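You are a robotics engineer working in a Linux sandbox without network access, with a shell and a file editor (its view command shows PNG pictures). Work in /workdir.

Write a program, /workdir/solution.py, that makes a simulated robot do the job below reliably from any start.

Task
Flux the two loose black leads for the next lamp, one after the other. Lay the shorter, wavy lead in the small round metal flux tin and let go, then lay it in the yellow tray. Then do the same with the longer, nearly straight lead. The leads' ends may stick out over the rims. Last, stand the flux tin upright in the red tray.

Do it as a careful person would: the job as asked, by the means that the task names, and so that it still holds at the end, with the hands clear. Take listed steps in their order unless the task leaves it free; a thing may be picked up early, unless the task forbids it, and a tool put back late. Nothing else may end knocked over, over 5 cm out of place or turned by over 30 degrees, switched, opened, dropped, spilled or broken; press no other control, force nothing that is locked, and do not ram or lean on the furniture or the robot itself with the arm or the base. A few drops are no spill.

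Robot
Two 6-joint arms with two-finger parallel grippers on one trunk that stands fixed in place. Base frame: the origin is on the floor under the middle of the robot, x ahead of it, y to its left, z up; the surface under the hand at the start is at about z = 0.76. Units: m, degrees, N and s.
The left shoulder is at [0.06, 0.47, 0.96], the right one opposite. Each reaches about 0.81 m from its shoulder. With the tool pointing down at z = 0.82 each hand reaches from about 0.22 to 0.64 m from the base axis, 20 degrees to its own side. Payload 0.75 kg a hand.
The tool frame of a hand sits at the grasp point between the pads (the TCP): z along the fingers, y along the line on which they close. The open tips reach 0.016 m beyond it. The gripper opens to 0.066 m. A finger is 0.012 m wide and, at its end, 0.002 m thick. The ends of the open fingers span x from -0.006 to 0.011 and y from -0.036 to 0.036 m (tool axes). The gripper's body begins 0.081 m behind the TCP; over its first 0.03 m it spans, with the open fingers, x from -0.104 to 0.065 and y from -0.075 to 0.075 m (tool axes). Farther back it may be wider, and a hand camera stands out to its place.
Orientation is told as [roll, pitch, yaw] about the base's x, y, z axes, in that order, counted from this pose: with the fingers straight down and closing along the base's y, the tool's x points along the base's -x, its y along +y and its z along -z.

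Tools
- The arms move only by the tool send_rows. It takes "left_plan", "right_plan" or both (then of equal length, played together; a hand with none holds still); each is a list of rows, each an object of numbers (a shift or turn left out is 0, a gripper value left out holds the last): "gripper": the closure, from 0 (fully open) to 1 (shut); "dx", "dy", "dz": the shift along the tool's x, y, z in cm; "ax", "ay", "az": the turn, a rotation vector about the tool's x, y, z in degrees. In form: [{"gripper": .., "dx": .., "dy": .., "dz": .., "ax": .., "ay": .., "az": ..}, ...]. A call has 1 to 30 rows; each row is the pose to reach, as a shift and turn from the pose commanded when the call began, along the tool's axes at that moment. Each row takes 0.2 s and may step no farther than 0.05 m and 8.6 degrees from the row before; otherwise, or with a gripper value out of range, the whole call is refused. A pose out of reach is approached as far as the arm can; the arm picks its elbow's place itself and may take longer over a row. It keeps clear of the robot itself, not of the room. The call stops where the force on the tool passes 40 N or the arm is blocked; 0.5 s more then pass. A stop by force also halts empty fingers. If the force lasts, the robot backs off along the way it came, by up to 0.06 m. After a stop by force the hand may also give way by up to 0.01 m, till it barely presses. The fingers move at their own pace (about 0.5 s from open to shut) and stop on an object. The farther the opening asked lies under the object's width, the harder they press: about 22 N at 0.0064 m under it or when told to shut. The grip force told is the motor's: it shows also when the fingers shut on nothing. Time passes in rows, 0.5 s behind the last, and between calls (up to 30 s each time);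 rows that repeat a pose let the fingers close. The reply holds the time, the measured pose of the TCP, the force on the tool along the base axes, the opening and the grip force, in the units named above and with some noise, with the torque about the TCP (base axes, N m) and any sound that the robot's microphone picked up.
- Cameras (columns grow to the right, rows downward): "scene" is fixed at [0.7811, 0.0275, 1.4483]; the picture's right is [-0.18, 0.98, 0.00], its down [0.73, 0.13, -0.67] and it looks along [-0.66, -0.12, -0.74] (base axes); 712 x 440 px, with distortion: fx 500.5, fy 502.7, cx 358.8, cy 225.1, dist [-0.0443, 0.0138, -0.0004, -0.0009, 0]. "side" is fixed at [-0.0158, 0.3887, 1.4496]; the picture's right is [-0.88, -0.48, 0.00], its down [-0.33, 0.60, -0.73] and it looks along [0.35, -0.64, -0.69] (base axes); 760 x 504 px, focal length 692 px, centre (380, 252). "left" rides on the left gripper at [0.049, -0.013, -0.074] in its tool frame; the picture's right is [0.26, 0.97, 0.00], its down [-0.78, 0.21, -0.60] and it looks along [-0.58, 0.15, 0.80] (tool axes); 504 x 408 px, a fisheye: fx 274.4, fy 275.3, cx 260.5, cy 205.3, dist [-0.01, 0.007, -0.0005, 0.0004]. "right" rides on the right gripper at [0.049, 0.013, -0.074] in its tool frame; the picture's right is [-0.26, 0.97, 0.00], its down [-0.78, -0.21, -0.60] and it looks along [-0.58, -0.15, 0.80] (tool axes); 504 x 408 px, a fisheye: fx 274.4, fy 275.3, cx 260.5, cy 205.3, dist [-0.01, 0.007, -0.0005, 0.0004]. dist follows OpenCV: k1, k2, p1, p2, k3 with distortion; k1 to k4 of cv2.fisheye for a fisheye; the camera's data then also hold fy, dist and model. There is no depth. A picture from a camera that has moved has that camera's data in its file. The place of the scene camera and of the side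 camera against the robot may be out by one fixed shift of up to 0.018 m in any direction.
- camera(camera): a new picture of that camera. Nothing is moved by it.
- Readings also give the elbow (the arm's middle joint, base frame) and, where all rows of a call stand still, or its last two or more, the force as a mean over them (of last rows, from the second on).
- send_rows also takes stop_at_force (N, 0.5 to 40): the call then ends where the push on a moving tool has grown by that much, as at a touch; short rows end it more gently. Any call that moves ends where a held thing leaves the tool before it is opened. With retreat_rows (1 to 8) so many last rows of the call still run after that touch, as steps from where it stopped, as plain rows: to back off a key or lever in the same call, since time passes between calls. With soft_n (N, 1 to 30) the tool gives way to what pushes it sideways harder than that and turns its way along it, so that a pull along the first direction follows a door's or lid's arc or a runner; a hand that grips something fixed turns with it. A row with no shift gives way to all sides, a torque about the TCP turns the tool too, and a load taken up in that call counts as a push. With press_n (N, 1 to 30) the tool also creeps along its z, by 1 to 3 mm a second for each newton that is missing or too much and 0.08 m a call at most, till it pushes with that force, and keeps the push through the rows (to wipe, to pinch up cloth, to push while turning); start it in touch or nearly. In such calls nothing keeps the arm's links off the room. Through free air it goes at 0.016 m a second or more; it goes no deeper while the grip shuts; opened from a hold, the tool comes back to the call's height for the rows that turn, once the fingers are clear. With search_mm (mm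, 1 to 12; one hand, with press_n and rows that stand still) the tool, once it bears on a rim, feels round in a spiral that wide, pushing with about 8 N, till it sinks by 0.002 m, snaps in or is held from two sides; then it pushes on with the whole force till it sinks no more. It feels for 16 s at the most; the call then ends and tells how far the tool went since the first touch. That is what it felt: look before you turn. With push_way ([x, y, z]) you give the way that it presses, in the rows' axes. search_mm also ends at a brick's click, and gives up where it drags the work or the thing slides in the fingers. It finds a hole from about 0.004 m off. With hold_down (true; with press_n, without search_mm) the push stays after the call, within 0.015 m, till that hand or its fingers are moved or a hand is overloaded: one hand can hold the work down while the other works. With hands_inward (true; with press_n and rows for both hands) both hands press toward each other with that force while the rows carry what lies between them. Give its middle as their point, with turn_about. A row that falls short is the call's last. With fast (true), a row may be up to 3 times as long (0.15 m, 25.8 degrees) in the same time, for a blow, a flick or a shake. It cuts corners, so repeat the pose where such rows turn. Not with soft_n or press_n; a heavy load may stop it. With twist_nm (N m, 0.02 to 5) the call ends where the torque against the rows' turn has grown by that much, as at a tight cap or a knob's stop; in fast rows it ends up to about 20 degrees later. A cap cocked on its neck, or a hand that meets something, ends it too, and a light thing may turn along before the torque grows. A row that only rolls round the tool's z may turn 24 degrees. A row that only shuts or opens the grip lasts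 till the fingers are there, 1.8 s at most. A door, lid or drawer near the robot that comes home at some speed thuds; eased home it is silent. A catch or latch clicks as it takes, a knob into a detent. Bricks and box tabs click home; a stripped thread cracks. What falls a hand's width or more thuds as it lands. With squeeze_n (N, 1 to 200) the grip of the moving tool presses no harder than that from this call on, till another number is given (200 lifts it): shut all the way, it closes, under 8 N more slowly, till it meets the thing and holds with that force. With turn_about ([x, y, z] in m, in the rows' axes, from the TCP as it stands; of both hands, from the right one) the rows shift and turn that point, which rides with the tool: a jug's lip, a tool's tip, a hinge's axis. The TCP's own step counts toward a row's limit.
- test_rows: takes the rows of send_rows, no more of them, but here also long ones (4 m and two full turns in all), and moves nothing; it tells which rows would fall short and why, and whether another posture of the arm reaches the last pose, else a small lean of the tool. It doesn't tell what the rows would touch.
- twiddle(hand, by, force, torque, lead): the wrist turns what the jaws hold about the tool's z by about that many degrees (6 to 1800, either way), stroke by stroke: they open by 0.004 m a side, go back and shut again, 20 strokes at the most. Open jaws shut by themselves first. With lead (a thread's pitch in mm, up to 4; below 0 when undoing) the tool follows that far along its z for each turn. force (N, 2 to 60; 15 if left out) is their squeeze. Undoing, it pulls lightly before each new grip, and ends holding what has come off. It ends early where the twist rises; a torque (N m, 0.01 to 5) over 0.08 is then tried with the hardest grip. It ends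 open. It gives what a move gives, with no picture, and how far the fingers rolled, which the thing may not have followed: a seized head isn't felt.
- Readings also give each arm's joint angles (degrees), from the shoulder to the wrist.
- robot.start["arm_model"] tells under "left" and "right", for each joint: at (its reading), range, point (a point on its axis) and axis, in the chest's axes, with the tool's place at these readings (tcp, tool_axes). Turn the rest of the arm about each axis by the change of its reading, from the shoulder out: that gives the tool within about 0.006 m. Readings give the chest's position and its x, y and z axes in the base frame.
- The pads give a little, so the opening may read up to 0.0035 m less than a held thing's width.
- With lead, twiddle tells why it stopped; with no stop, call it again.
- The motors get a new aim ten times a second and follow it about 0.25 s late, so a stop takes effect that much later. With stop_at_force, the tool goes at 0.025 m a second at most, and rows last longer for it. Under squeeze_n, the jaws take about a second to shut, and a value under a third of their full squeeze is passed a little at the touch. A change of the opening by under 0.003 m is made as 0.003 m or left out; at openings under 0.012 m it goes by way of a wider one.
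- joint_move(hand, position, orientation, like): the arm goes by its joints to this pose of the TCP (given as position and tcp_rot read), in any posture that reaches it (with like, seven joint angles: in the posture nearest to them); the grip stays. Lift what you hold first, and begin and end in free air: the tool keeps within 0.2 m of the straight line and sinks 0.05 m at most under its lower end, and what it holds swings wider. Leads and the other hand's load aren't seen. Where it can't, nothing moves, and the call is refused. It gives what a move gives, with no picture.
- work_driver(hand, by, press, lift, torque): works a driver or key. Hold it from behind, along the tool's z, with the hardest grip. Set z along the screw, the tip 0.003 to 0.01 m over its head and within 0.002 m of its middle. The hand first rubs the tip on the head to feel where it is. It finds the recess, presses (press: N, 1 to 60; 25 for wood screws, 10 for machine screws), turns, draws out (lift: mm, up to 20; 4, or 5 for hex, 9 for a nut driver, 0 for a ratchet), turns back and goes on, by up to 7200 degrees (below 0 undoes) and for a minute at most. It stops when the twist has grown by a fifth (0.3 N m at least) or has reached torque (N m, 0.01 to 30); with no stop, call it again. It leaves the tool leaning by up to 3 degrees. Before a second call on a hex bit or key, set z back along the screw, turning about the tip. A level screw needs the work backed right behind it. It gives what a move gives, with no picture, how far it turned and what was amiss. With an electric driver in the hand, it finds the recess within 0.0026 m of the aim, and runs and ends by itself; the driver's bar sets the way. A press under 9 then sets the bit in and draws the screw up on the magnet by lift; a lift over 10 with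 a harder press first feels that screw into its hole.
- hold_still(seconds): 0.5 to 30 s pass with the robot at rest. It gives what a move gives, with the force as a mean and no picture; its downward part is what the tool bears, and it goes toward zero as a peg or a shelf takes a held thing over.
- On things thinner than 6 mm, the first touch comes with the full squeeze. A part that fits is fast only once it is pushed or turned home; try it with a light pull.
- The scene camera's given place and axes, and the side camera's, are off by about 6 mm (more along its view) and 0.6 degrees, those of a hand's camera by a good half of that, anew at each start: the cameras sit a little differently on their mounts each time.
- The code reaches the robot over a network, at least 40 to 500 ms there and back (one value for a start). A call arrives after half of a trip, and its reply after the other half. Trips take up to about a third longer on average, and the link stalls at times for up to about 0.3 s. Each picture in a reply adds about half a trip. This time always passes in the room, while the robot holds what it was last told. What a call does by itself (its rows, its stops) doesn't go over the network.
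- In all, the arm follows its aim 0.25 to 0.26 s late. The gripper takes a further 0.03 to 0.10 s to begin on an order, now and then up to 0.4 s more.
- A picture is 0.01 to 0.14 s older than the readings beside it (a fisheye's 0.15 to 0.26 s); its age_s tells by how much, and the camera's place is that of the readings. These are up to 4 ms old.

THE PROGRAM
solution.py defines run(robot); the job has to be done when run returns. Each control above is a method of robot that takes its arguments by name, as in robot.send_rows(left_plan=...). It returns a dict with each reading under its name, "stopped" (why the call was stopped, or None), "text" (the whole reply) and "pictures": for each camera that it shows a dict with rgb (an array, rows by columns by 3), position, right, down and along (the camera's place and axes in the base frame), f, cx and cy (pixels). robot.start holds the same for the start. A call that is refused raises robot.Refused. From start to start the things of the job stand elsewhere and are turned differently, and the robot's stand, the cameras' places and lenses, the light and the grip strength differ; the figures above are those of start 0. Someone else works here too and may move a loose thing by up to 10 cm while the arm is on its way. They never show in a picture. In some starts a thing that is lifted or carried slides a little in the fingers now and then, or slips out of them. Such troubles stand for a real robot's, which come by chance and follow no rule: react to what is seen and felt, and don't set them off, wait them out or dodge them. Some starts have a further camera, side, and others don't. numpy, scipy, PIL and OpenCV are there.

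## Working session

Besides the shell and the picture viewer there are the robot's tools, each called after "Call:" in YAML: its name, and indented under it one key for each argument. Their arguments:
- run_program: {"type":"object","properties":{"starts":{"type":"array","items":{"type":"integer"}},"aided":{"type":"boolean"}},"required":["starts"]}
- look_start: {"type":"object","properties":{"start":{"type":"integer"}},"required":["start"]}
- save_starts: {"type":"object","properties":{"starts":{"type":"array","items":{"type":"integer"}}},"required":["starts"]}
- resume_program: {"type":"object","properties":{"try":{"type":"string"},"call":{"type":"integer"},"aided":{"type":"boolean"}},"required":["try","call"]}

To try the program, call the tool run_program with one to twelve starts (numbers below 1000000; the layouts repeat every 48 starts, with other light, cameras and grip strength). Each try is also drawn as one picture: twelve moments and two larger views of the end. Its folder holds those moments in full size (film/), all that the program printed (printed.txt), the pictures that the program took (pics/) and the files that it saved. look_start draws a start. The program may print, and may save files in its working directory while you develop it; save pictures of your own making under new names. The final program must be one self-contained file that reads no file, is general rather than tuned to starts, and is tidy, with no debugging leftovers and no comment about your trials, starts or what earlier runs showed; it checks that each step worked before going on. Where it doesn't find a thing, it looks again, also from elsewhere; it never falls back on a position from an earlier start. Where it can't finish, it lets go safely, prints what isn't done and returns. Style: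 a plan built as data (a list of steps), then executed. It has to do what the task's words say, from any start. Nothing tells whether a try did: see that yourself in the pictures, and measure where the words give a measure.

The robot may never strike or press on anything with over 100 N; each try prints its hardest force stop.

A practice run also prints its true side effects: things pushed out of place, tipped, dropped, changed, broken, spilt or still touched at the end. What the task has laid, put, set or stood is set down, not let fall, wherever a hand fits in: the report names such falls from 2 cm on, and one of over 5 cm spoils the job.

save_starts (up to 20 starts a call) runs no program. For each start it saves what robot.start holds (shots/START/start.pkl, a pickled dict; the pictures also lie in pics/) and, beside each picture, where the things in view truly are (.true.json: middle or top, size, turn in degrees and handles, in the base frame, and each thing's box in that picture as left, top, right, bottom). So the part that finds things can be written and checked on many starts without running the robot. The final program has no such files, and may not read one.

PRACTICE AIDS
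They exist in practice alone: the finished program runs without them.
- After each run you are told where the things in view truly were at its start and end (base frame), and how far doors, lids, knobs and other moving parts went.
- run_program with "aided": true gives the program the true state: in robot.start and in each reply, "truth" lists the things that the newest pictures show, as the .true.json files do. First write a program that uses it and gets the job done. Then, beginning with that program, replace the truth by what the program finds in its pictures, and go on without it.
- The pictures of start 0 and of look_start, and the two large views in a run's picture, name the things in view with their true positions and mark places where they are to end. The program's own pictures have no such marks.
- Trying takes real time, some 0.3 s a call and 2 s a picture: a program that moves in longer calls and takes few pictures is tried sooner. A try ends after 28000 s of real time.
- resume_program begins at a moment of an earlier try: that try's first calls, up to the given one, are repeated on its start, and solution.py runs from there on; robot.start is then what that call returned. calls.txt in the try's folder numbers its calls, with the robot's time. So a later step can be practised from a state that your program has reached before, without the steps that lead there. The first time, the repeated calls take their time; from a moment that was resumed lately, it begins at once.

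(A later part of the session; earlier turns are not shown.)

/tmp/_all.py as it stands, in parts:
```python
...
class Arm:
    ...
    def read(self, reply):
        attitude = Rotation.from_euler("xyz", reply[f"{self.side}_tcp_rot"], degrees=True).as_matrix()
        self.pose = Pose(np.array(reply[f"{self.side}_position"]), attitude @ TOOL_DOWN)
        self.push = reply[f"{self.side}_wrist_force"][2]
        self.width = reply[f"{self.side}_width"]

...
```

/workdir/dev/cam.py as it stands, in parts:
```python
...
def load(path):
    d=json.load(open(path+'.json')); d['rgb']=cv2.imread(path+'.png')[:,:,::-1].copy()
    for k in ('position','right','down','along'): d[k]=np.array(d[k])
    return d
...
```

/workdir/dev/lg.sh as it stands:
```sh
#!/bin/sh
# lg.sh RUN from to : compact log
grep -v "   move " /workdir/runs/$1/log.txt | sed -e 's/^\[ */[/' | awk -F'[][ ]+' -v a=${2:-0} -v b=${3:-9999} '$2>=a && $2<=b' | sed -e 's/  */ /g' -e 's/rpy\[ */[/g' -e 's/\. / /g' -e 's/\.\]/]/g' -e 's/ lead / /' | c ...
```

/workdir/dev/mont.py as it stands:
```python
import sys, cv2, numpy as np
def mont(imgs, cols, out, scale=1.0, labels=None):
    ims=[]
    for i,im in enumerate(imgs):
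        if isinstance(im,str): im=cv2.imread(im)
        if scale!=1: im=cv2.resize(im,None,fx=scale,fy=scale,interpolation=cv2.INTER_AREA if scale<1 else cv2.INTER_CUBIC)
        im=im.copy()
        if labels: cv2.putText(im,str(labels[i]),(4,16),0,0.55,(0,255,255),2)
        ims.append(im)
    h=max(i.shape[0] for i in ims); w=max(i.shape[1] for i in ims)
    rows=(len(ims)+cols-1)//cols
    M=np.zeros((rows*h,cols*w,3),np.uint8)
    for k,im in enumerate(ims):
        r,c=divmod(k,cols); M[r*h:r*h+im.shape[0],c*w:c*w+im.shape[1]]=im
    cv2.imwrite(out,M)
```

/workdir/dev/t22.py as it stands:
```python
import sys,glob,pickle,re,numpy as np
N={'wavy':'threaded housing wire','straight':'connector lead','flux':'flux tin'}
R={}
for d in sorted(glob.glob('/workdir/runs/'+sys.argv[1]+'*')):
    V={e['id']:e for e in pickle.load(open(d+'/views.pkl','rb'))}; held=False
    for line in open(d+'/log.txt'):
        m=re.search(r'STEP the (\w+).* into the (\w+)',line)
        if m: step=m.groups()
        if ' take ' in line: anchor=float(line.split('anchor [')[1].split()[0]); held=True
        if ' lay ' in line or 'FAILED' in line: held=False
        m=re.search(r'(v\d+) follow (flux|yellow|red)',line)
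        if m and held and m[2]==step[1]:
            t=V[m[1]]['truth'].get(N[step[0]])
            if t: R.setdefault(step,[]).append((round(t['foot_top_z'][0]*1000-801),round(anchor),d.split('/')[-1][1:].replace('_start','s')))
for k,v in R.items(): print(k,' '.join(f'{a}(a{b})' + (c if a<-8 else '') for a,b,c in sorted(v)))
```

```bash
cd /workdir/dev; python t22.py 013; cat ../runs/013_start15/printed.txt; sh lg.sh 013_start15 0 999 200 | sed -n '16,120p'
```

```text
('wavy', 'flux') -18(a35)13s10 -1(a2) 1(a3) 4(a3) 5(a6) 6(a-1) 6(a2) 7(a3) 8(a4)
('wavy', 'yellow') -11(a-43)13s13 -6(a41) -4(a-1) -4(a4) -2(a4) 1(a18) 3(a4) 5(a3)
('straight', 'flux') -1(a13) 0(a9) 0(a9) 1(a13) 1(a13) 3(a9) 3(a9) 3(a9) 3(a13) 4(a9) 5(a9) 13(a-5) 13(a-3) 13(a9) 15(a9) 15(a9) 16(a8) 16(a9) 18(a8)
('straight', 'yellow') 2(a-13) 5(a3) 6(a-5) 9(a3) 9(a7) 10(a8) 12(a10)
('flux', 'red') -3(a14) -2(a7) -1(a-23) -1(a7) 0(a-4) 0(a11) 1(a11) 1(a11) 4(a11)
Taking the wavy lead into the yellow tray: the wavy lead isn't in the fingers.
Taking the wavy lead into the yellow tray: the wavy lead isn't in the fingers.
Taking the straight lead into the flux tin: the flux tin isn't where it was.
Taking the straight lead into the flux tin: the flux tin isn't where it was.
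All done.
calls 336 pics 79 t 668.5 real 608
[31 76.0] grip 0.0 -> 0.0029 push 6.7 z 773.9
[34 83.0] v05 follow flux tin q0.91 s0.73 (294,-65,782.9) [0 0 -0] d[ 0 0 -0] 0.1s TRUE [295 -67 771] yaw 120.0 tilt 0 z [0.76, 0.783]
[36 88.8] v06 follow flux tin q0.96 s0.92 (298,-69,782.9) [0 0 0] d[0 0 0] 0.1s TRUE [295 -67 771] yaw 120.0 tilt 0 z [0.76, 0.783]
[36 88.8] lay cost 23.5 (302,-75,806.1) [10 -8 -100] open 0.022 thing (296,-71,789.4) [-12 -0 60] width 0.0026
[42 99.9] sink 8 touch=False tipz=788.8 815.1/5 812.3/5 811.1/6 809.8/5 805.9/3
[43 101.9] grip 0.022 -> 0.0216 push 4.4 z 805.4
[48 109.2] v07 examine wavy q0.94 s1.00 (302,-62,787.6) [34 19 64] d[ 5 7 -2] 1.2s TRUE [303 -66 786] yaw 72.0 tilt 0 z [0.76, 0.811]
[48 109.2] result True
[48 109.2] STEP the wavy into the yellow tray
[50 115.7] v08 examine yellow tray q0.95 s0.93 (483,69,788.0) [0 0 4] d[0 0 0] 0.2s TRUE [482 67 774] yaw -170.0 tilt 0 z [0.76, 0.788]
[50 115.7] take left cost 20.8 (309,-20,787.7) [0 -10 -142] open 0.022 grounded False anchor [45 8 -9]
[52 123.8] v09 follow wavy q0.79 s1.00 (303,-59,787.5) [34 19 62] d[ 1 4 -0] 0.0s TRUE [303 -66 786] yaw 72.0 tilt 0 z [0.76, 0.811]
[53 126.6] grip 0.022 -> 0.0224 push 2.1 z 827.8
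[61 138.5] sink 12 touch=False tipz=770.7 799.7/6 797.8/6 795.8/5 792.2/5 791.0/6 788.7/5 788.1/4
[62 140.5] grip 0.0 -> 0.0 push 4.1 z 787.4
[62 140.5] FAILED the wavy isn't in the fingers
[63 142.5] grip 0.014 -> 0.014 push 3.8 z 785.9
[68 150.4] v10 examine wavy q0.94 s1.00 (302,-73,771.3) [32 18 68] d[ -1 -14 -16] 1.1s TRUE [303 -66 785] yaw 77.0 tilt 0 z [0.76, 0.81]
[68 150.4] take left cost 30.5 (292,-115,787.3) [16 -12 -122] open 0.022 grounded False anchor [-41 -16 -6]
[70 157.8] v11 follow wavy q0.88 s0.56 (308,-75,771.3) [32 18 67] d[ 6 -2 0] 0.0s TRUE [303 -66 785] yaw 77.0 tilt 0 z [0.76, 0.81]
[71 160.6] grip 0.022 -> 0.0217 push 0.5 z 824.9
[82 176.4] sink 12 touch=True tipz=771.7 799.1/6 795.3/5 793.7/5 792.6/6 792.1/6 791.3/7 790.1/8 789.6/9 788.8/9 788.5/5
[83 178.4] grip 0.0 -> 0.0 push 3.9 z 786.0
[83 178.4] FAILED the wavy isn't in the fingers
[84 180.4] grip 0.014 -> 0.0138 push 4.9 z 785.5
[89 187.7] v12 examine wavy q0.96 s1.00 (298,-50,787.1) [42 17 80] d[-11 25 17] 1.2s TRUE [297 -54 786] yaw 87.0 tilt 0 z [0.76, 0.812]
[89 187.7] take left cost 19.8 (292,-11,788.6) [7 -10 -116] open 0.022 grounded False anchor [ 41 6 -10]
[91 195.2] v13 follow wavy q0.87 s1.00 (293,-49,786.8) [42 15 79] d[-5 1 -0] 0.0s TRUE [297 -54 786] yaw 87.0 tilt 0 z [0.76, 0.812]
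[92 197.9] grip 0.022 -> 0.022 push 5.4 z 828.1
[99 208.5] sink 11 touch=False tipz=771.3 799.7/5 797.4/5 794.4/5 793.1/5 791.1/5 788.6/5
[100 210.5] grip 0.0 -> 0.0023 push 6.0 z 788.4
[103 217.3] v14 follow yellow tray q0.93 s0.56 (485,63,788.0) [0 0 6] d[0 0 0] 0.2s TRUE [482 67 774] yaw -170.0 tilt 0 z [0.76, 0.788]
[103 217.3] lay cost 12.5 (448,68,783.4) [1 -3 -44] open 0.014 thing (487,61,775.8) [46 9 152] width 0.0023
[110 230.4] sink 7 touch=True tipz=771.7 791.6/3 789.7/6 789.6/6 789.2/8 789.0/10 788.9/6
[111 232.4] grip 0.014 -> 0.0144 push 3.3 z 788.5
[116 239.9] v15 examine wavy q0.99 s1.00 (496,57,760.9) [1 6 153] d[ 9 -3 -21] 1.1s TRUE [489 60 771] yaw 162.0 tilt 0 z [0.764, 0.778]
[116 239.9] result True
[116 239.9] STEP the straight into the flux tin
[121 255.4] v16 examine straight q1.00 s1.00 (404,-244,762.0) [0 -6 -91] d[ 0 13 -1] 0.3s TRUE [ 402 -254 762] yaw 103.0 tilt 0 z [0.759, 0.765]
[121 255.4] take right cost 21.2 (407,-249,777.0) [0 0 88] open 0.022 grounded True anchor [ 9 4 -3]
[123 263.9] v17 follow straight q0.88 s1.00 (400,-242,761.5) [0 -8 -93] d[-4 3 -0] 0.0s TRUE [ 402 -254 762] yaw 103.0 tilt 0 z [0.759, 0.765]
[124 266.7] grip 0.022 -> 0.022 push 5.1 z 815.3
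[134 281.1] sink 21 touch=True tipz=759.5 786.3/7 784.8/5 782.9/6 780.5/5 778.8/5 777.3/6 776.6/10 776.5/13 776.5/11
[135 283.1] grip 0.01 -> 0.0103 push 6.7 z 776.5
[138 287.3] sink 6 touch=True tipz=759.4 776.5/7 776.5/11 776.4/16 776.4/11
[139 289.5] grip 0.0 -> 0.0025 push 7.9 z 776.5
[142 296.5] v18 follow flux tin q0.64 s0.96 (281,-47,783.0) [-0 0 -0] d[-12 7 -0] 0.1s TRUE [291 -56 771] yaw 119.0 tilt 0 z [0.76, 0.783]
[146 302.5] v19 follow flux tin q0.71 s0.77 (282,-46,783.0) [-0 0 0] d[-10 23 -0] 0.1s TRUE [291 -56 771] yaw 119.0 tilt 0 z [0.76, 0.783]
[150 308.8] v20 follow flux tin q0.75 s0.79 (283,-45,783.0) [0 0 -0] d[-10 23 -0] 0.1s TRUE [291 -56 771] yaw 119.0 tilt 0 z [0.76, 0.783]
[154 315.1] v21 follow flux tin q0.71 s0.77 (283,-46,783.0) [-0 0 -0] d[-10 22 -0] 0.1s TRUE [291 -56 771] yaw 119.0 tilt 0 z [0.76, 0.783]
[156 315.1] FAILED the flux tin isn't where it was
[156 315.1] lay cost 22.0 (313,9,780.3) [0 -6 119] open 0.022 thing (306,13,765.9) [0 0 -60] width 0.0025
[163 330.6] sink 10 touch=False tipz=764.6 791.5/5 789.8/4 787.1/4 785.3/5 782.3/4 781.9/6
[164 332.6] grip 0.022 -> 0.0215 push 4.8 z 781.0
[167 337.6] v22 examine flux tin q0.90 s1.00 (285,-51,783.0) [-0 -0 -0] d[-0 -0 0] 0.1s TRUE [291 -56 771] yaw 119.0 tilt 0 z [0.76, 0.783]
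[171 344.2] v23 examine straight q1.00 s1.00 (306,13,761.9) [0 -6 -61] d[-1 0 -6] 0.3s TRUE [311 -1 762] yaw 134.0 tilt 0 z [0.759, 0.765]
[171 344.2] take right cost 21.4 (314,8,777.0) [0 0 118] open 0.022 grounded True anchor [13 4 -3]
[173 352.1] v24 follow straight q0.88 s1.00 (304,11,761.4) [0 -7 -62] d[-2 -2 -0] 0.0s TRUE [311 -1 762] yaw 134.0 tilt 0 z [0.759, 0.765]
[174 354.8] grip 0.022 -> 0.0215 push 4.6 z 816.3
[182 366.4] sink 22 touch=True tipz=760.9 786.9/5 783.8/4 781.1/5 778.9/4 778.0/6 777.9/9 777.9/7
[183 368.4] grip 0.01 -> 0.0098 push 5.2 z 777.9
[187 373.9] sink 6 touch=True tipz=760.8 777.9/5 777.8/6 777.8/8 777.7/12 777.8/7
[188 375.9] grip 0.0 -> 0.0029 push 8.3 z 777.8
[191 381.1] v25 follow flux tin q0.65 s1.00 (281,-44,783.0) [-0 0 -0] d[-4 7 0] 0.1s TRUE [291 -56 771] yaw 119.0 tilt 0 z [0.76, 0.783]
[195 387.2] v26 follow flux tin q0.75 s0.73 (285,-45,783.0) [0 -0 -0] d[ 0 -0 -0] 0.1s TRUE [291 -56 771] yaw 119.0 tilt 0 z [0.76, 0.783]
[197 391.1] v27 follow flux tin q0.63 s0.96 (281,-43,783.0) [-0 0 0] d[-4 2 -0] 0.1s TRUE [291 -56 771] yaw 119.0 tilt 0 z [0.76, 0.783]
[201 397.5] v28 follow flux tin q0.74 s0.75 (285,-45,783.0) [0 0 -0] d[-9 24 -0] 0.1s TRUE [291 -56 771] yaw 119.0 tilt 0 z [0.76, 0.783]
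[203 397.5] FAILED the flux tin isn't where it was
[203 397.5] lay cost 22.1 (315,6,780.3) [0 -6 119] open 0.022 thing (306,13,766.2) [0 0 -60] width 0.0029
[209 412.1] sink 8 touch=False tipz=764.1 789.8/4 787.7/5 785.3/5 782.1/5 781.4/6
[210 414.2] grip 0.022 -> 0.0218 push 3.6 z 780.2
[213 419.0] v29 examine flux tin q0.89 s1.00 (285,-51,783.0) [-0 -0 -0] d[0 0 0] 0.1s TRUE [291 -56 771] yaw 119.0 tilt 0 z [0.76, 0.783]
[217 425.3] v30 examine straight q1.00 s1.00 (303,13,761.8) [0 -6 -61] d[-2 2 -5] 0.3s TRUE [309 -2 762] yaw 134.0 tilt 0 z [0.759, 0.765]
[217 425.3] take right cost 21.4 (309,11,777.0) [0 0 118] open 0.022 grounded True anchor [ 9 4 -3]
[219 433.0] v31 follow straight q0.88 s1.00 (300,12,761.4) [-0 -8 -62] d[-3 -1 -0] 0.0s TRUE [309 -2 762] yaw 134.0 tilt 0 z [0.759, 0.765]
[220 436.0] grip 0.022 -> 0.0218 push 4.9 z 816.7
[229 449.0] sink 21 touch=True tipz=760.8 785.6/4 784.3/4 783.3/4 780.9/5 779.7/5 777.9/5 777.8/9 777.8/7
[230 451.0] grip 0.01 -> 0.0104 push 3.7 z 777.8
[234 456.7] sink 6 touch=True tipz=760.8 777.8/4 777.8/6 777.7/7 777.7/10 777.8/4
[235 458.5] grip 0.0 -> 0.0025 push 6.7 z 777.7
[238 463.6] v32 follow flux tin q0.63 s0.96 (281,-44,783.0) [-0 0 -0] d[-5 7 0] 0.1s TRUE [291 -56 771] yaw 119.0 tilt 0 z [0.76, 0.783]
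[242 469.7] v33 follow flux tin q0.74 s0.77 (284,-45,783.0) [0 0 0] d[-9 24 -0] 0.1s TRUE [291 -56 771] yaw 119.0 tilt 0 z [0.76, 0.783]
[246 475.9] v34 follow flux tin q0.77 s0.73 (284,-45,783.0) [0 0 -0] d[0 0 0] 0.1s TRUE [291 -56 771] yaw 119.0 tilt 0 z [0.76, 0.783]
[246 475.9] lay cost 20.9 (287,-47,800.5) [0 -6 89] open 0.022 thing (283,-40,786.0) [0 0 -90] width 0.0025
[253 488.4] sink 9 touch=False tipz=783.4 810.1/5 808.2/5 806.2/5 804.7/6 804.5/6 800.7/6
[254 490.3] grip 0.022 -> 0.0215 push 4.2 z 799.4
[257 494.4] v35 examine flux tin q0.93 s1.00 (283,-52,782.9) [-0 0 -0] d[0 0 0] 0.1s TRUE [290 -61 771] yaw 117.0 tilt 0 z [0.76, 0.783]
[261 500.5] v36 examine straight q0.96 s1.00 (279,-44,780.6) [98 -1 -102] d[-4 -6 -6] 1.3s TRUE [283 -54 778] yaw 94.0 tilt 0 z [0.768, 0.788]
[261 500.5] result True
[261 500.5] STEP the straight into the yellow tray
[266 519.6] v37 examine straight q0.94 s1.00 (282,-54,783.5) [90 2 -104] d[ 3 -10 3] 1.1s TRUE [283 -54 778] yaw 94.0 tilt 0 z [0.768, 0.788]
[266 519.6] take left cost 23.7 (282,-58,795.0) [0 -10 -104] open 0.022 grounded False anchor [ 3 -6 -1]
[268 525.9] v38 follow straight q0.86 s0.82 (285,-46,783.5) [90 2 -104] d[ 4 8 -0] 0.0s TRUE [283 -54 778] yaw 94.0 tilt 0 z [0.768, 0.788]
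[269 529.0] grip 0.022 -> 0.0217 push 1.3 z 832.7
[275 538.0] sink 8 touch=False tipz=777.6 802.8/5 799.5/4 798.2/5 796.1/6 795.0/5
[276 540.0] grip 0.0 -> 0.0029 push 5.0 z 794.5
[279 547.3] v39 follow yellow tray q0.93 s0.51 (485,64,788.0) [0 0 6] d[0 0 0] 0.2s TRUE [484 66 774] yaw -169.0 tilt 0 z [0.76, 0.788]
[279 547.3] lay cost 22.5 (467,77,797.7) [-0 -1 -34] open 0.022 thing (462,79,787.0) [90 11 -34] width 0.0029
[287 561.9] sink 8 touch=False tipz=780.0 806.9/5 805.6/5 802.3/4 801.9/5 799.9/5 799.6/4 797.1/4
[288 563.9] grip 0.022 -> 0.0218 push 3.5 z 796.6
[293 571.1] v40 examine straight q0.96 s1.00 (469,75,785.2) [72 -4 146] d[ 6 -3 -1] 1.1s TRUE [475 77 782] yaw 166.0 tilt 0 z [0.769, 0.794]
[293 571.1] result True
[293 571.1] STEP the flux tin into the red tray
[295 576.2] v41 examine red tray q0.93 s0.88 (505,-85,788.0) [0 0 82] d[0 0 0] 0.2s TRUE [510 -80 774] yaw -90.0 tilt 0 z [0.76, 0.788]
[295 576.2] take right cost 20.7 (304,-89,788.9) [8 -0 23] open 0.022 grounded False anchor [ 11 -26 -11]
```

```bash
cd /workdir/dev; cat > t24.py <<'E'
import sys,glob,pickle,re,numpy as np
N={'wavy':'threaded housing wire','straight':'connector lead','flux':'flux tin'}
R={}
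for d in sorted(sum((glob.glob('/workdir/runs/'+p+'*') for p in sys.argv[1].split(',')),[])):
    V={e['id']:e for e in pickle.load(open(d+'/views.pkl','rb'))}; held=False
    for line in open(d+'/log.txt'):
        m=re.search(r'STEP the (\w+).* into the (\w+)',line)
        if m: step=m.groups()
        if ' take ' in line: anchor=float(line.split('anchor [')[1].split()[0]); held=True
        if ' lay ' in line or 'FAILED' in line: held=False
        m=re.search(r'(v\d+) follow (flux|yellow|red)',line)
        if m and held and m[2]==step[1]:
            t=V[m[1]]['truth'].get(N[step[0]]); L=V[m[1]]['views'][0]['lens']
            A=np.array([L['right'],L['down'],L['along']]); eye=np.array(L['position'])
            # tool axes from camera axes
            for sy in (1,-1):
                C=np.array([[0.26*sy,0.97,0],[-0.78,0.21*sy,-0.60],[-0.58,0.15*sy,0.80]])
                Rt=A.T@C
                if sy==1: cand=[]
                cand.append((Rt,eye-Rt@np.array([0.049,-0.013*sy,-0.074])))
            side=open(d+'/log.txt').read()
            Rt,p=cand[0 if last=='l' else 1]
            tip=p+Rt@np.array([0.004,0,0.015])
            if t: R.setdefault(step,[]).append(f"{d.split('/')[-1][1:].replace('_start','s')}{m[1]} tip{tip[2]*1000-760:.0f} [{t['foot_top_z'][0]*1000-760:.0f},{t['foot_top_z'][1]*1000-760:.0f}] a{anchor:.0f}")
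        if ' take ' in line: last=line.split(' take ')[1][0]
for k,v in R.items(): print(k,' | '.join(v))
E
python t24.py 012,013; grep -l "left the tool\|isn't in the fingers" ../runs/0{08,09,10,11,12,13}*/printed.txt
```

```text
('wavy', 'flux') 12s10v06 tip43 [0,55] a35 | 12s12v04 tip43 [0,51] a23 | 12s18v04 tip44 [36,52] a6 | 12s18v05 tip45 [39,55] a6 | 12s22v05 tip47 [28,58] a2 | 12s30v05 tip47 [40,55] a12 | 12s33v05 tip49 [30,51] a1 | 12s33v06 tip51 [32,52] a1 | 12s6v04 tip44 [30,62] a7 | 12s7v05 tip51 [35,56] a2 | 12s7v06 tip43 [29,48] a2 | 13s10v06 tip62 [23,75] a35 | 13s11v04 tip57 [42,67] a3 | 13s13v05 tip54 [47,64] a-1 | 13s14v05 tip58 [45,62] a3 | 13s15v05 tip56 [47,65] a2 | 13s15v06 tip56 [40,64] a2 | 13s29v05 tip60 [46,64] a6 | 13s8v05 tip59 [48,65] a3 | 13s9v06 tip59 [49,68] a4
('wavy', 'yellow') 12s10v11 tip41 [40,66] a-31 | 12s12v09 tip43 [43,62] a-35 | 12s18v11 tip42 [26,70] a5 | 12s18v12 tip45 [32,74] a5 | 12s22v09 tip43 [33,65] a6 | 12s30v09 tip45 [39,66] a3 | 12s33v10 tip42 [35,60] a10 | 12s6v09 tip45 [32,67] a4 | 12s7v10 tip45 [35,67] a-8 | 13s10v11 tip55 [46,81] a3 | 13s11v08 tip60 [39,65] a4 | 13s13v09 tip68 [30,84] a-43 | 13s14v09 tip53 [44,76] a4 | 13s15v14 tip59 [35,70] a41 | 13s29v09 tip52 [37,80] a-1 | 13s8v09 tip50 [42,81] a18 | 13s9v10 tip53 [37,77] a4
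('straight', 'flux') 12s10v16 tip44 [31,48] a1 | 12s10v17 tip44 [34,52] a1 | 12s12v14 tip47 [35,50] a9 | 12s18v16 tip49 [39,54] a9 | 12s18v17 tip43 [32,49] a9 | 12s22v13 tip46 [22,48] a17 | 12s30v13 tip43 [28,48] a9 | 12s33v14 tip44 [30,57] a9 | 12s33v15 tip40 [26,53] a9 | 12s6v13 tip45 [32,58] a9 | 12s7v14 tip44 [31,53] a-7 | 12s7v15 tip39 [25,48] a-7 | 13s10v16 tip65 [54,72] a-3 | 13s11v12 tip69 [54,71] a-5 | 13s13v13 tip71 [59,81] a8 | 13s13v14 tip69 [57,79] a8 | 13s14v16 tip69 [56,75] a9 | 13s15v18 tip67 [46,71] a9 | 13s15v19 tip66 [45,70] a9 | 13s15v20 tip66 [44,70] a9 | 13s15v21 tip65 [44,69] a9 | 13s15v25 tip67 [44,72] a13 | 13s15v26 tip63 [42,67] a13 | 13s15v27 tip62 [40,66] a13 | 13s15v28 tip64 [42,69] a13 | 13s15v32 tip68 [44,72] a9 | 13s15v33 tip64 [41,68] a9 | 13s15v34 tip63 [41,67] a9 | 13s29v13 tip66 [54,72] a9 | 13s8v14 tip71 [57,74] a9 | 13s9v14 tip70 [56,74] a9
('straight', 'yellow') 12s10v21 tip57 [33,74] a9 | 12s12v18 tip44 [32,59] a11 | 12s12v19 tip43 [31,59] a11 | 12s18v21 tip44 [28,60] a9 | 12s22v17 tip44 [28,55] a8 | 12s30v17 tip57 [42,73] a7 | 12s33v19 tip42 [23,53] a28 | 12s6v18 tip44 [21,60] a13 | 12s6v19 tip40 [27,56] a13 | 12s6v22 tip45 [28,56] a-17 | 12s7v19 tip58 [45,69] a6 | 13s10v20 tip65 [47,70] a-5 | 13s11v15 tip76 [53,85] a10 | 13s13v18 tip66 [50,77] a7 | 13s15v39 tip80 [46,91] a3 | 13s29v17 tip66 [43,78] a-13 | 13s8v18 tip70 [51,83] a8 | 13s9v18 tip76 [50,91] a3
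('flux', 'red') 12s10v25 tip55 [36,65] a4 | 12s10v26 tip57 [38,67] a4 | 12s12v23 tip57 [42,68] a-20 | 12s18v25 tip55 [37,64] a11 | 12s22v22 tip54 [37,64] a-20 | 12s30v21 tip58 [44,69] a11 | 12s33v25 tip57 [42,67] a7 | 12s6v26 tip56 [31,67] a-11 | 12s7v23 tip59 [43,68] a14 | 13s10v24 tip59 [39,67] a7 | 13s11v19 tip61 [41,68] a-4 | 13s13v22 tip59 [45,70] a11 | 13s14v27 tip61 [38,66] a14 | 13s15v43 tip60 [42,72] a11 | 13s15v44 tip60 [42,72] a11 | 13s29v21 tip59 [40,69] a7 | 13s8v22 tip58 [40,69] a-23 | 13s9v22 tip60 [41,70] a11
../runs/010_start0/printed.txt
../runs/010_start10/printed.txt
../runs/010_start29/printed.txt
../runs/010_start3/printed.txt
../runs/011_start10/printed.txt
../runs/011_start21/printed.txt
../runs/011_start25/printed.txt
../runs/011_start32/printed.txt
../runs/011_start6/printed.txt
../runs/012_start6/printed.txt
../runs/013_start14/printed.txt
../runs/013_start15/printed.txt
```

```bash
cd /workdir/runs; grep -H -A2 "REPLY stopped\|FAILED the .* isn't in the fingers" 0{08,09,10,11,12,13}*/log.txt | grep -v "   move \|FAILED the .* arm was" | grep -A0 "grip 0.01\|REPLY\|FAILED" | sed -e 's/; the commanded.*//' -e 's/\/log.txt//' | cut -c1-140
```

```text
010_start0:[ 21  50.1]  FAILED the wavy lead isn't in the fingers
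010_start0-[ 22  52.6]    grip 0.014 -> 0.014 push 0.5 z 785.0
--
010_start0:[ 72 123.2]  FAILED the wavy lead isn't in the fingers
010_start0-[ 73 125.6]    grip 0.014 -> 0.014 push 0.1 z 785.9
--
010_start0:[195 323.1]    REPLY stopped in row 18 (right hand): the force on the tool passed its limit at 40 N (the readings are from after 
010_start0:[196 324.3]    REPLY stopped in row 3 (right hand): the force on the tool passed its limit at 40 N (the readings are from after t
010_start0-[197 325.9]    REPLY None {'stops so far': '2, the hardest at 40 N'}
--
010_start10:[184 394.2]  FAILED the wavy lead isn't in the fingers
010_start10-[185 396.0]    grip 0.014 -> 0.0144 push -1.4 z 789.0
--
010_start29:[ 89 154.7]    REPLY stopped in row 11 (right hand): the held thing left the tool
010_start29:[ 89 154.7]  FAILED the straight lead isn't in the fingers
010_start29-[ 90 156.4]    grip 0.014 -> 0.014 push 0.8 z 822.0
--
010_start3:[ 82 144.6]    REPLY stopped in row 13 (right hand): the held thing left the tool
010_start3:[ 82 144.6]  FAILED the straight lead isn't in the fingers
010_start3-[ 83 146.3]    grip 0.014 -> 0.0139 push 1.1 z 822.1
--
010_start3:[150 254.2]  FAILED the straight lead isn't in the fingers
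010_start3-[151 256.1]    grip 0.014 -> 0.0139 push -0.2 z 776.1
--
010_start3:[170 283.2]  FAILED the straight lead isn't in the fingers
010_start3-[171 285.3]    grip 0.014 -> 0.0142 push -1.2 z 775.5
--
011_start10:[ 25  59.6]  FAILED the wavy lead isn't in the fingers
011_start10-[ 26  61.4]    grip 0.014 -> 0.014 push 0.1 z 778.0
--
011_start21:[ 19  34.9]  FAILED the wavy lead isn't in the fingers
011_start21-[ 20  36.5]    grip 0.014 -> 0.014 push 0.0 z 781.9
--
011_start25:[ 63 141.2]  FAILED the wavy lead isn't in the fingers
011_start25-[ 64 143.1]    grip 0.014 -> 0.0139 push 3.8 z 797.2
--
011_start32:[ 16  34.6]  FAILED the wavy lead isn't in the fingers
011_start32-[ 17  36.6]    grip 0.014 -> 0.0139 push -1.1 z 787.7
--
011_start32:[200 309.6]    REPLY stopped in row 6 (right hand): the held thing left the tool
011_start32:[200 309.6]  FAILED the flux tin isn't in the fingers
011_start32-[201 311.2]    grip 0.014 -> 0.0139 push 1.3 z 833.2
--
011_start6:[111 165.5]    REPLY stopped in row 2 (right hand): the held thing left the tool
011_start6:[111 165.5]  FAILED the straight lead isn't in the fingers
011_start6-[112 167.1]    grip 0.014 -> 0.0139 push 0.9 z 813.3
--
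011_start6:[127 188.6]  FAILED the straight lead isn't in the fingers
011_start6-[128 190.1]    grip 0.014 -> 0.0139 push 4.4 z 798.4
--
011_start6:[143 211.5]  FAILED the straight lead isn't in the fingers
011_start6-[144 213.0]    grip 0.014 -> 0.0139 push 3.2 z 798.7
--
011_start6:[160 235.3]  FAILED the straight lead isn't in the fingers
011_start6-[161 236.8]    grip 0.014 -> 0.0139 push 4.4 z 798.1
--
012_start6:[115 180.4]  FAILED the straight lead isn't in the fingers
012_start6-[116 181.8]    grip 0.014 -> 0.0139 push 3.2 z 799.6
--
013_start14:[ 96 177.8]    REPLY stopped in row 8 (right hand): the held thing left the tool
013_start14:[ 96 177.8]  FAILED the straight lead isn't in the fingers
013_start14-[ 97 179.2]    grip 0.014 -> 0.014 push 2.1 z 844.4
--
013_start14:[158 282.1]  FAILED the straight lead isn't in the fingers
013_start14-[159 284.5]    grip 0.014 -> 0.014 push 0.3 z 839.8
--
013_start14:[183 324.4]    REPLY stopped in row 6 (right hand): the held thing left the tool
013_start14:[183 324.4]  FAILED the flux tin isn't in the fingers
013_start14-[184 326.1]    grip 0.014 -> 0.014 push -1.2 z 830.8
--
013_start15:[ 62 140.5]  FAILED the wavy lead isn't in the fingers
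013_start15-[ 63 142.5]    grip 0.014 -> 0.014 push 3.8 z 785.9
--
013_start15:[ 83 178.4]  FAILED the wavy lead isn't in the fingers
013_start15-[ 84 180.4]    grip 0.014 -> 0.0138 push 4.9 z 785.5grep: 008*/log.txt: No such file or directory
grep: 009*/log.txt: No such file or directory
```

```bash
cd /workdir/dev; cat vm.py; python vm.py 013_start15 7,9,10,11,12,18,19,22,25 0.9
```

```text
import sys,glob
sys.path.insert(0,'/workdir/dev')
from mont import *
d=glob.glob('/workdir/runs/'+sys.argv[1]+'*')[0]
fs=sorted(glob.glob(d+'/v*.jpg'))
if len(sys.argv)>2:
    ids=[]
    for a in sys.argv[2].split(','):
        ids+=list(range(int(a.split('-')[0]),int(a.split('-')[-1])+1))
    fs=[f for f in fs if int(f.split('/v')[-1][:-4]) in ids]
n=len(fs); cols=min(n,4 if n<=16 else 6)
mont(fs,cols,'/workdir/dev/m.png',float(sys.argv[3]) if len(sys.argv)>3 else (1 if n<=3 else 0.8 if n<=16 else 0.55))
```

View /workdir/dev/m.png

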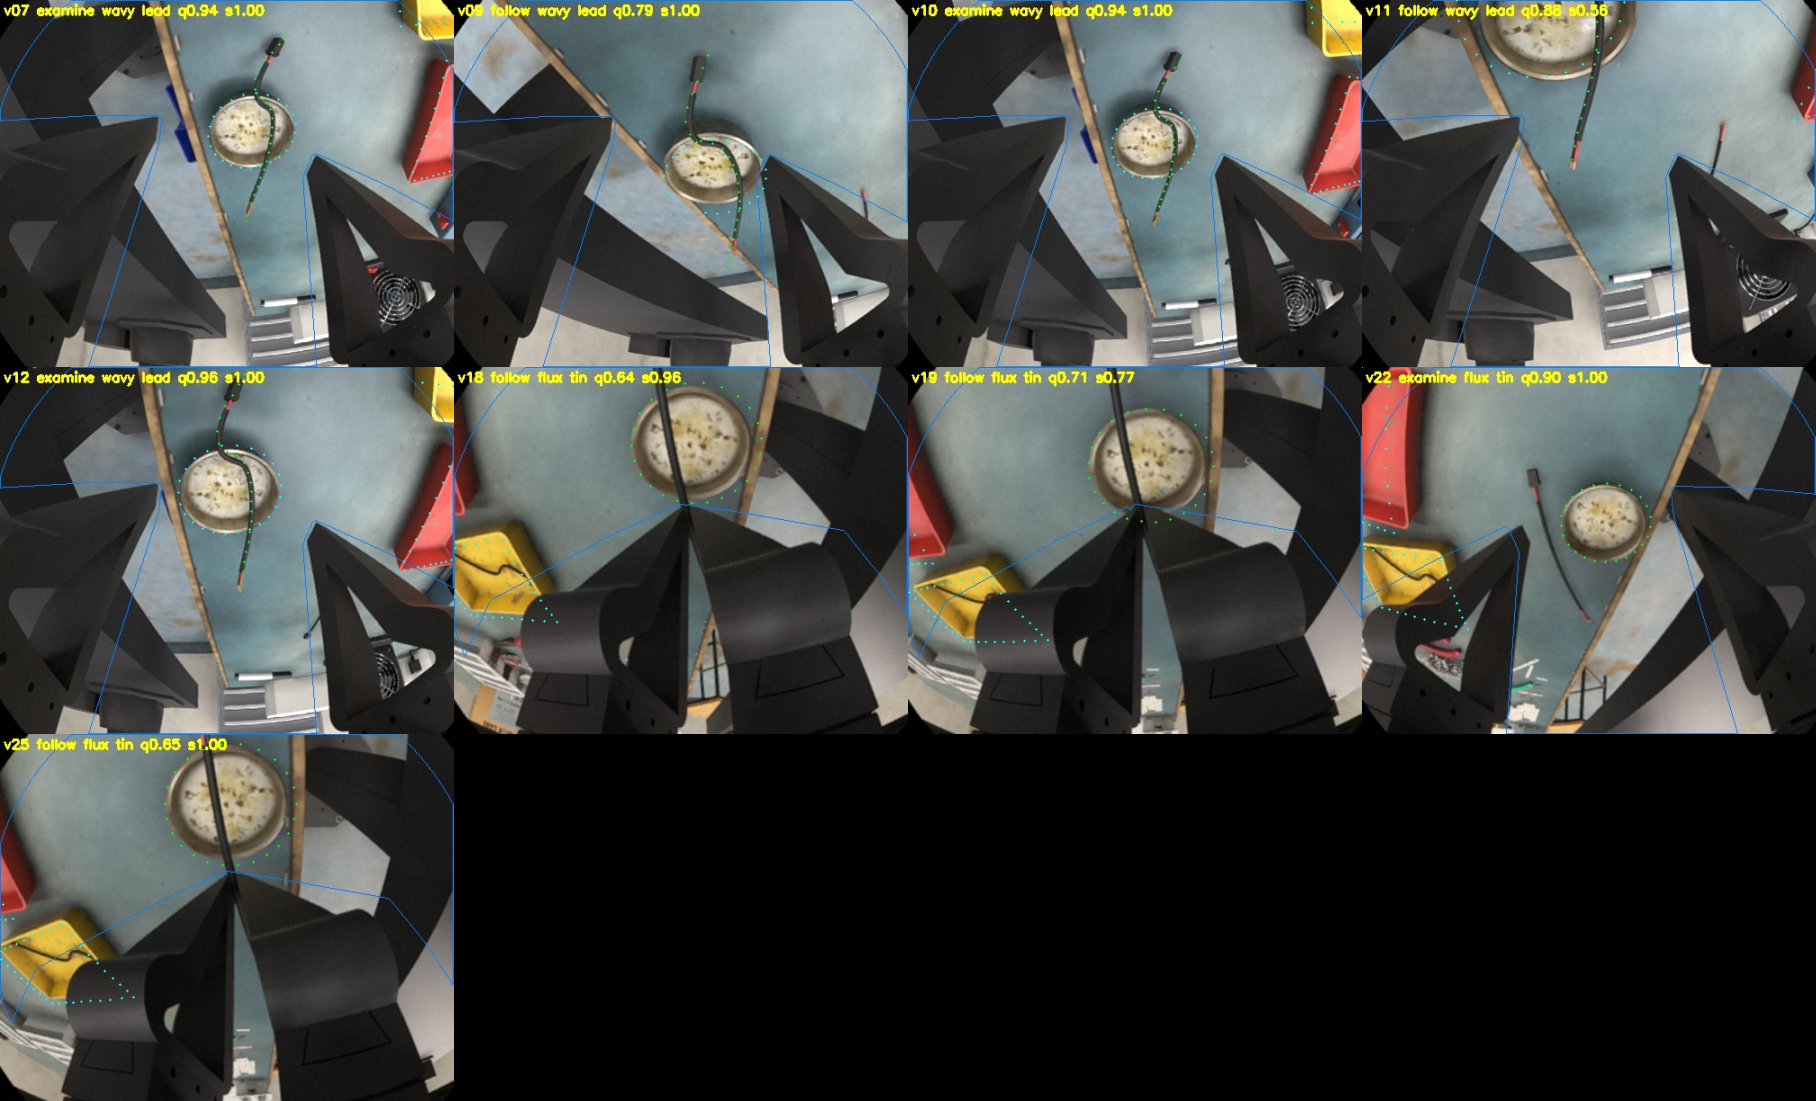

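```bash
cd /workdir/dev; sh lg.sh 013_start10 0 30 200; cat t21.py; cat lib.py
```

```text
[0 0.0] start wavy (253,50,763.0) [1 -0 -98]
[0 0.0] start straight (412,-151,762.9) [0 -2 -66]
[0 0.0] start flux tin (391,-16,783.0) [-0 0 -0]
[0 0.0] start yellow tray (468,90,788.0) [0 0 174]
[0 0.0] start red tray (519,-77,788.0) [0 0 90]
[0 0.0] STEP the wavy into the flux tin
[3 13.0] v01 examine flux tin q0.97 s1.00 (385,-12,783.0) [-0 -0 -0] d[0 0 0] 0.1s TRUE [385 -15 771] yaw -175.0 tilt 0 z [0.76, 0.783]
[7 22.3] v02 examine wavy q0.88 s1.00 (252,43,762.3) [0 -2 -97] d[-1 -7 -1] 0.1s TRUE [245 45 764] yaw -95.0 tilt 0 z [0.757, 0.772]
[7 22.3] take right cost 29.5 (266,10,777.0) [0 0 75] open 0.022 grounded True anchor [35 18 -4]
[9 29.1] v03 follow wavy q0.16 s0.84 (251,45,762.2) [1 -2 -104] d[-0 2 -0] 0.0s TRUE [245 45 764] yaw -95.0 tilt 0 z [0.757, 0.772]
[9 29.1] FAILED the wavy isn't where it was
[10 31.3] grip 0.0659 -> 0.0659 push 4.5 z 816.6
[15 38.5] v04 examine wavy q0.91 s1.00 (251,43,762.4) [1 -2 -97] d[-0 -1 0] 0.2s TRUE [245 45 764] yaw -95.0 tilt 0 z [0.757, 0.772]
[15 38.5] take right cost 30.1 (266,9,777.0) [0 0 75] open 0.022 grounded True anchor [35 18 -4]
[17 45.8] v05 follow wavy q0.83 s0.56 (246,43,762.3) [1 -2 -96] d[-5 0 -0] 0.0s TRUE [245 45 764] yaw -95.0 tilt 0 z [0.757, 0.772]
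[18 48.0] grip 0.022 -> 0.022 push 4.4 z 816.9
[29 62.2] sink 22 touch=True tipz=756.9 786.9/5 783.7/6 783.4/5 780.4/6 777.1/5 775.9/5 774.2/4 773.9/9 773.9/12 773.9/9
[30 64.0] grip 0.01 -> 0.0097 push 6.8 z 773.7
from lib import *
T=things(); ims=[]; tags=sys.argv[1].split(',')
for e in entries('0[01]*',kinds=('examine',)):
    if e['tag'] not in tags: continue
    th=T[TRUENAME[e['thing']]]; th.pose=Pose(*e['before']); views=[unpack(v) for v in e['views']]; cs=containers_of(e)
    s=th.examine(views,cs); t=e['truth'].get(TRUENAME[e['thing']])
    print(e['tag'],'%.2f'%s.quality,(s.pose.p*1000).round(0),Rotation.from_matrix(s.pose.R).as_euler('xyz',degrees=True).round(0),t and (t['centre'],t['yaw'],t['tilt'],t['foot_top_z']))
    im=np.ascontiguousarray(views[0].lens['rgb'][:,:,::-1]); draw(im,views[0],th,s.pose); cv2.putText(im,e['tag'],(4,16),0,0.6,(0,255,255),2); ims.append(im)
cv2.imwrite('m.png',np.hstack(ims))
import glob,sys
sys.path.insert(0,'/workdir/dev')
import cam as C
from mont import mont
_src=''.join(open(f).read() for f in sorted(glob.glob('/workdir/src/[a-y]_*.py')))
open('/tmp/_all.py','w').write(_src)
exec(compile(_src,'/tmp/_all.py','exec'))
np.set_printoptions(suppress=True,linewidth=200,precision=4)
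WAVY=[[-70.3,1.0,2.9],[-59.1,-3.4,0.8],[-46.6,-8.2,-0.9],[-29.9,-12.7,-1.2],[-15.7,-13.4,-1.0],[-1.8,-10.7,0.2],[11.9,-4.8,1.4],[19.7,1.9,0.8],[22.9,9.6,-0.8],[28.4,15.1,-1.4],[40.5,14.5,-1.3],[51.1,9.9,1.2],[57.4,6.8,3.1],[67.6,1.0,5.0]]
STRAIGHT=[[-89.5,-4.1,-0.6],[-66.9,-1.1,-0.8],[-37.2,2.3,-1.0],[-11.4,3.7,-1.1],[14.2,3.7,-1.2],[40.6,2.1,-1.1],[63.2,-0.6,-0.3],[73.3,-1.9,0.3],[89.5,-4.1,1.1]]
def things():
    return {'threaded housing wire':Lead('wavy',WAVY,(5,-1,0),(0,180)),'connector lead':Lead('straight',STRAIGHT,(9,3,-1),(0,55,90,125,180)),'flux tin':Tin('tin'),'yellow parts tray':Tray('yellow',48),'red scrap tray':Tray('red',2)}
YOFF={'threaded housing wire':-3.7,'connector lead':166,'flux tin':0,'yellow parts tray':0,'red scrap tray':0}
def draw(im,view,thing,pose,col=(0,255,0),s=1):
    if isinstance(thing,Tray):
        pts=np.array([[1,1],[1,-1],[-1,-1],[-1,1],[1,1]])*thing.HALF; pts=np.c_[pts,np.zeros(5)]
        pts=np.vstack([np.linspace(a,b,10) for a,b in zip(pts,pts[1:])])
    elif isinstance(thing,Tin): pts=thing.body[:48]
    else: pts=thing.body[::2]
    for p in view.project(pose.apply(pts)):
        if np.all(abs(p)<5000): cv2.circle(im,(int(round(p[0]*s+(s-1)/2)),int(round(p[1]*s+(s-1)/2))),1,col,-1)
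def unpack(d):
    lens=dict(d['lens']); lens['rgb']=cv2.imdecode(d['png'],1)
    v=View(lens); v.eye=d['eye']; v.clear=np.unpackbits(d['clear'])[:v.clear.size].reshape(v.clear.shape).astype(np.float32); return v
def tin_crop(v,tin,pose,label,size=210,half=0.052):
    u=v.project(pose.p[None]-0.008*UP)[0]; r=half/v.pixel_size(pose.p); s=size/(2*r)
    M=np.array([[s,0,size/2-s*u[0]],[0,s,size/2-s*u[1]]])
    im=cv2.warpAffine(np.ascontiguousarray(np.asarray(v.lens['rgb'])[:,:,::-1]),M,(size,size),flags=cv2.INTER_CUBIC)
    for (pts,_),col in zip(tin.rings(v,pose),((255,0,255),(0,255,0))):
        for p in v.project(pts[::2]):
            q=M@np.r_[p,1]
            if np.all(abs(q)<5000): cv2.circle(im,(int(round(q[0])),int(round(q[1]))),1,col,-1)
    cv2.putText(im,label,(2,12),0,0.42,(0,255,255),1); return im
import pickle
TRUENAME={'wavy lead':'threaded housing wire','straight lead':'connector lead','flux tin':'flux tin','yellow tray':'yellow parts tray','red tray':'red scrap tray'}
def entries(pattern='0[01]*',names=('wavy lead','straight lead'),kinds=('examine','follow')):
    for f in sorted(glob.glob(f'/workdir/runs/{pattern}/views.pkl')):
        for e in pickle.load(open(f,'rb')):
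            if e['thing'] in names and e['kind'] in kinds:
                e['tag']=f.split('/')[-2].replace('_start','s')+e['id']; yield e
def containers_of(e):
    T=things(); out=[]
    for n,p in e['containers'].items():
        c=T[TRUENAME[n]]; c.pose=Pose(*p); out.append(c)
    return out
def correct(e,pose):
    t=e['truth'].get(TRUENAME[e['thing']])
    if t is None: return False
    ye=min(abs(wrap(heading(pose.R[:,0])-t['yaw']-s*YOFF[TRUENAME[e['thing']]],180)) for s in (1,-1))
    return bool(length(pose.p[:2]-t['centre'][:2])<0.024 and ye<16)
```

```bash
cd /workdir/dev; python vm.py 013_start10 2,3,5 1.2
```

```text
(no output)
```

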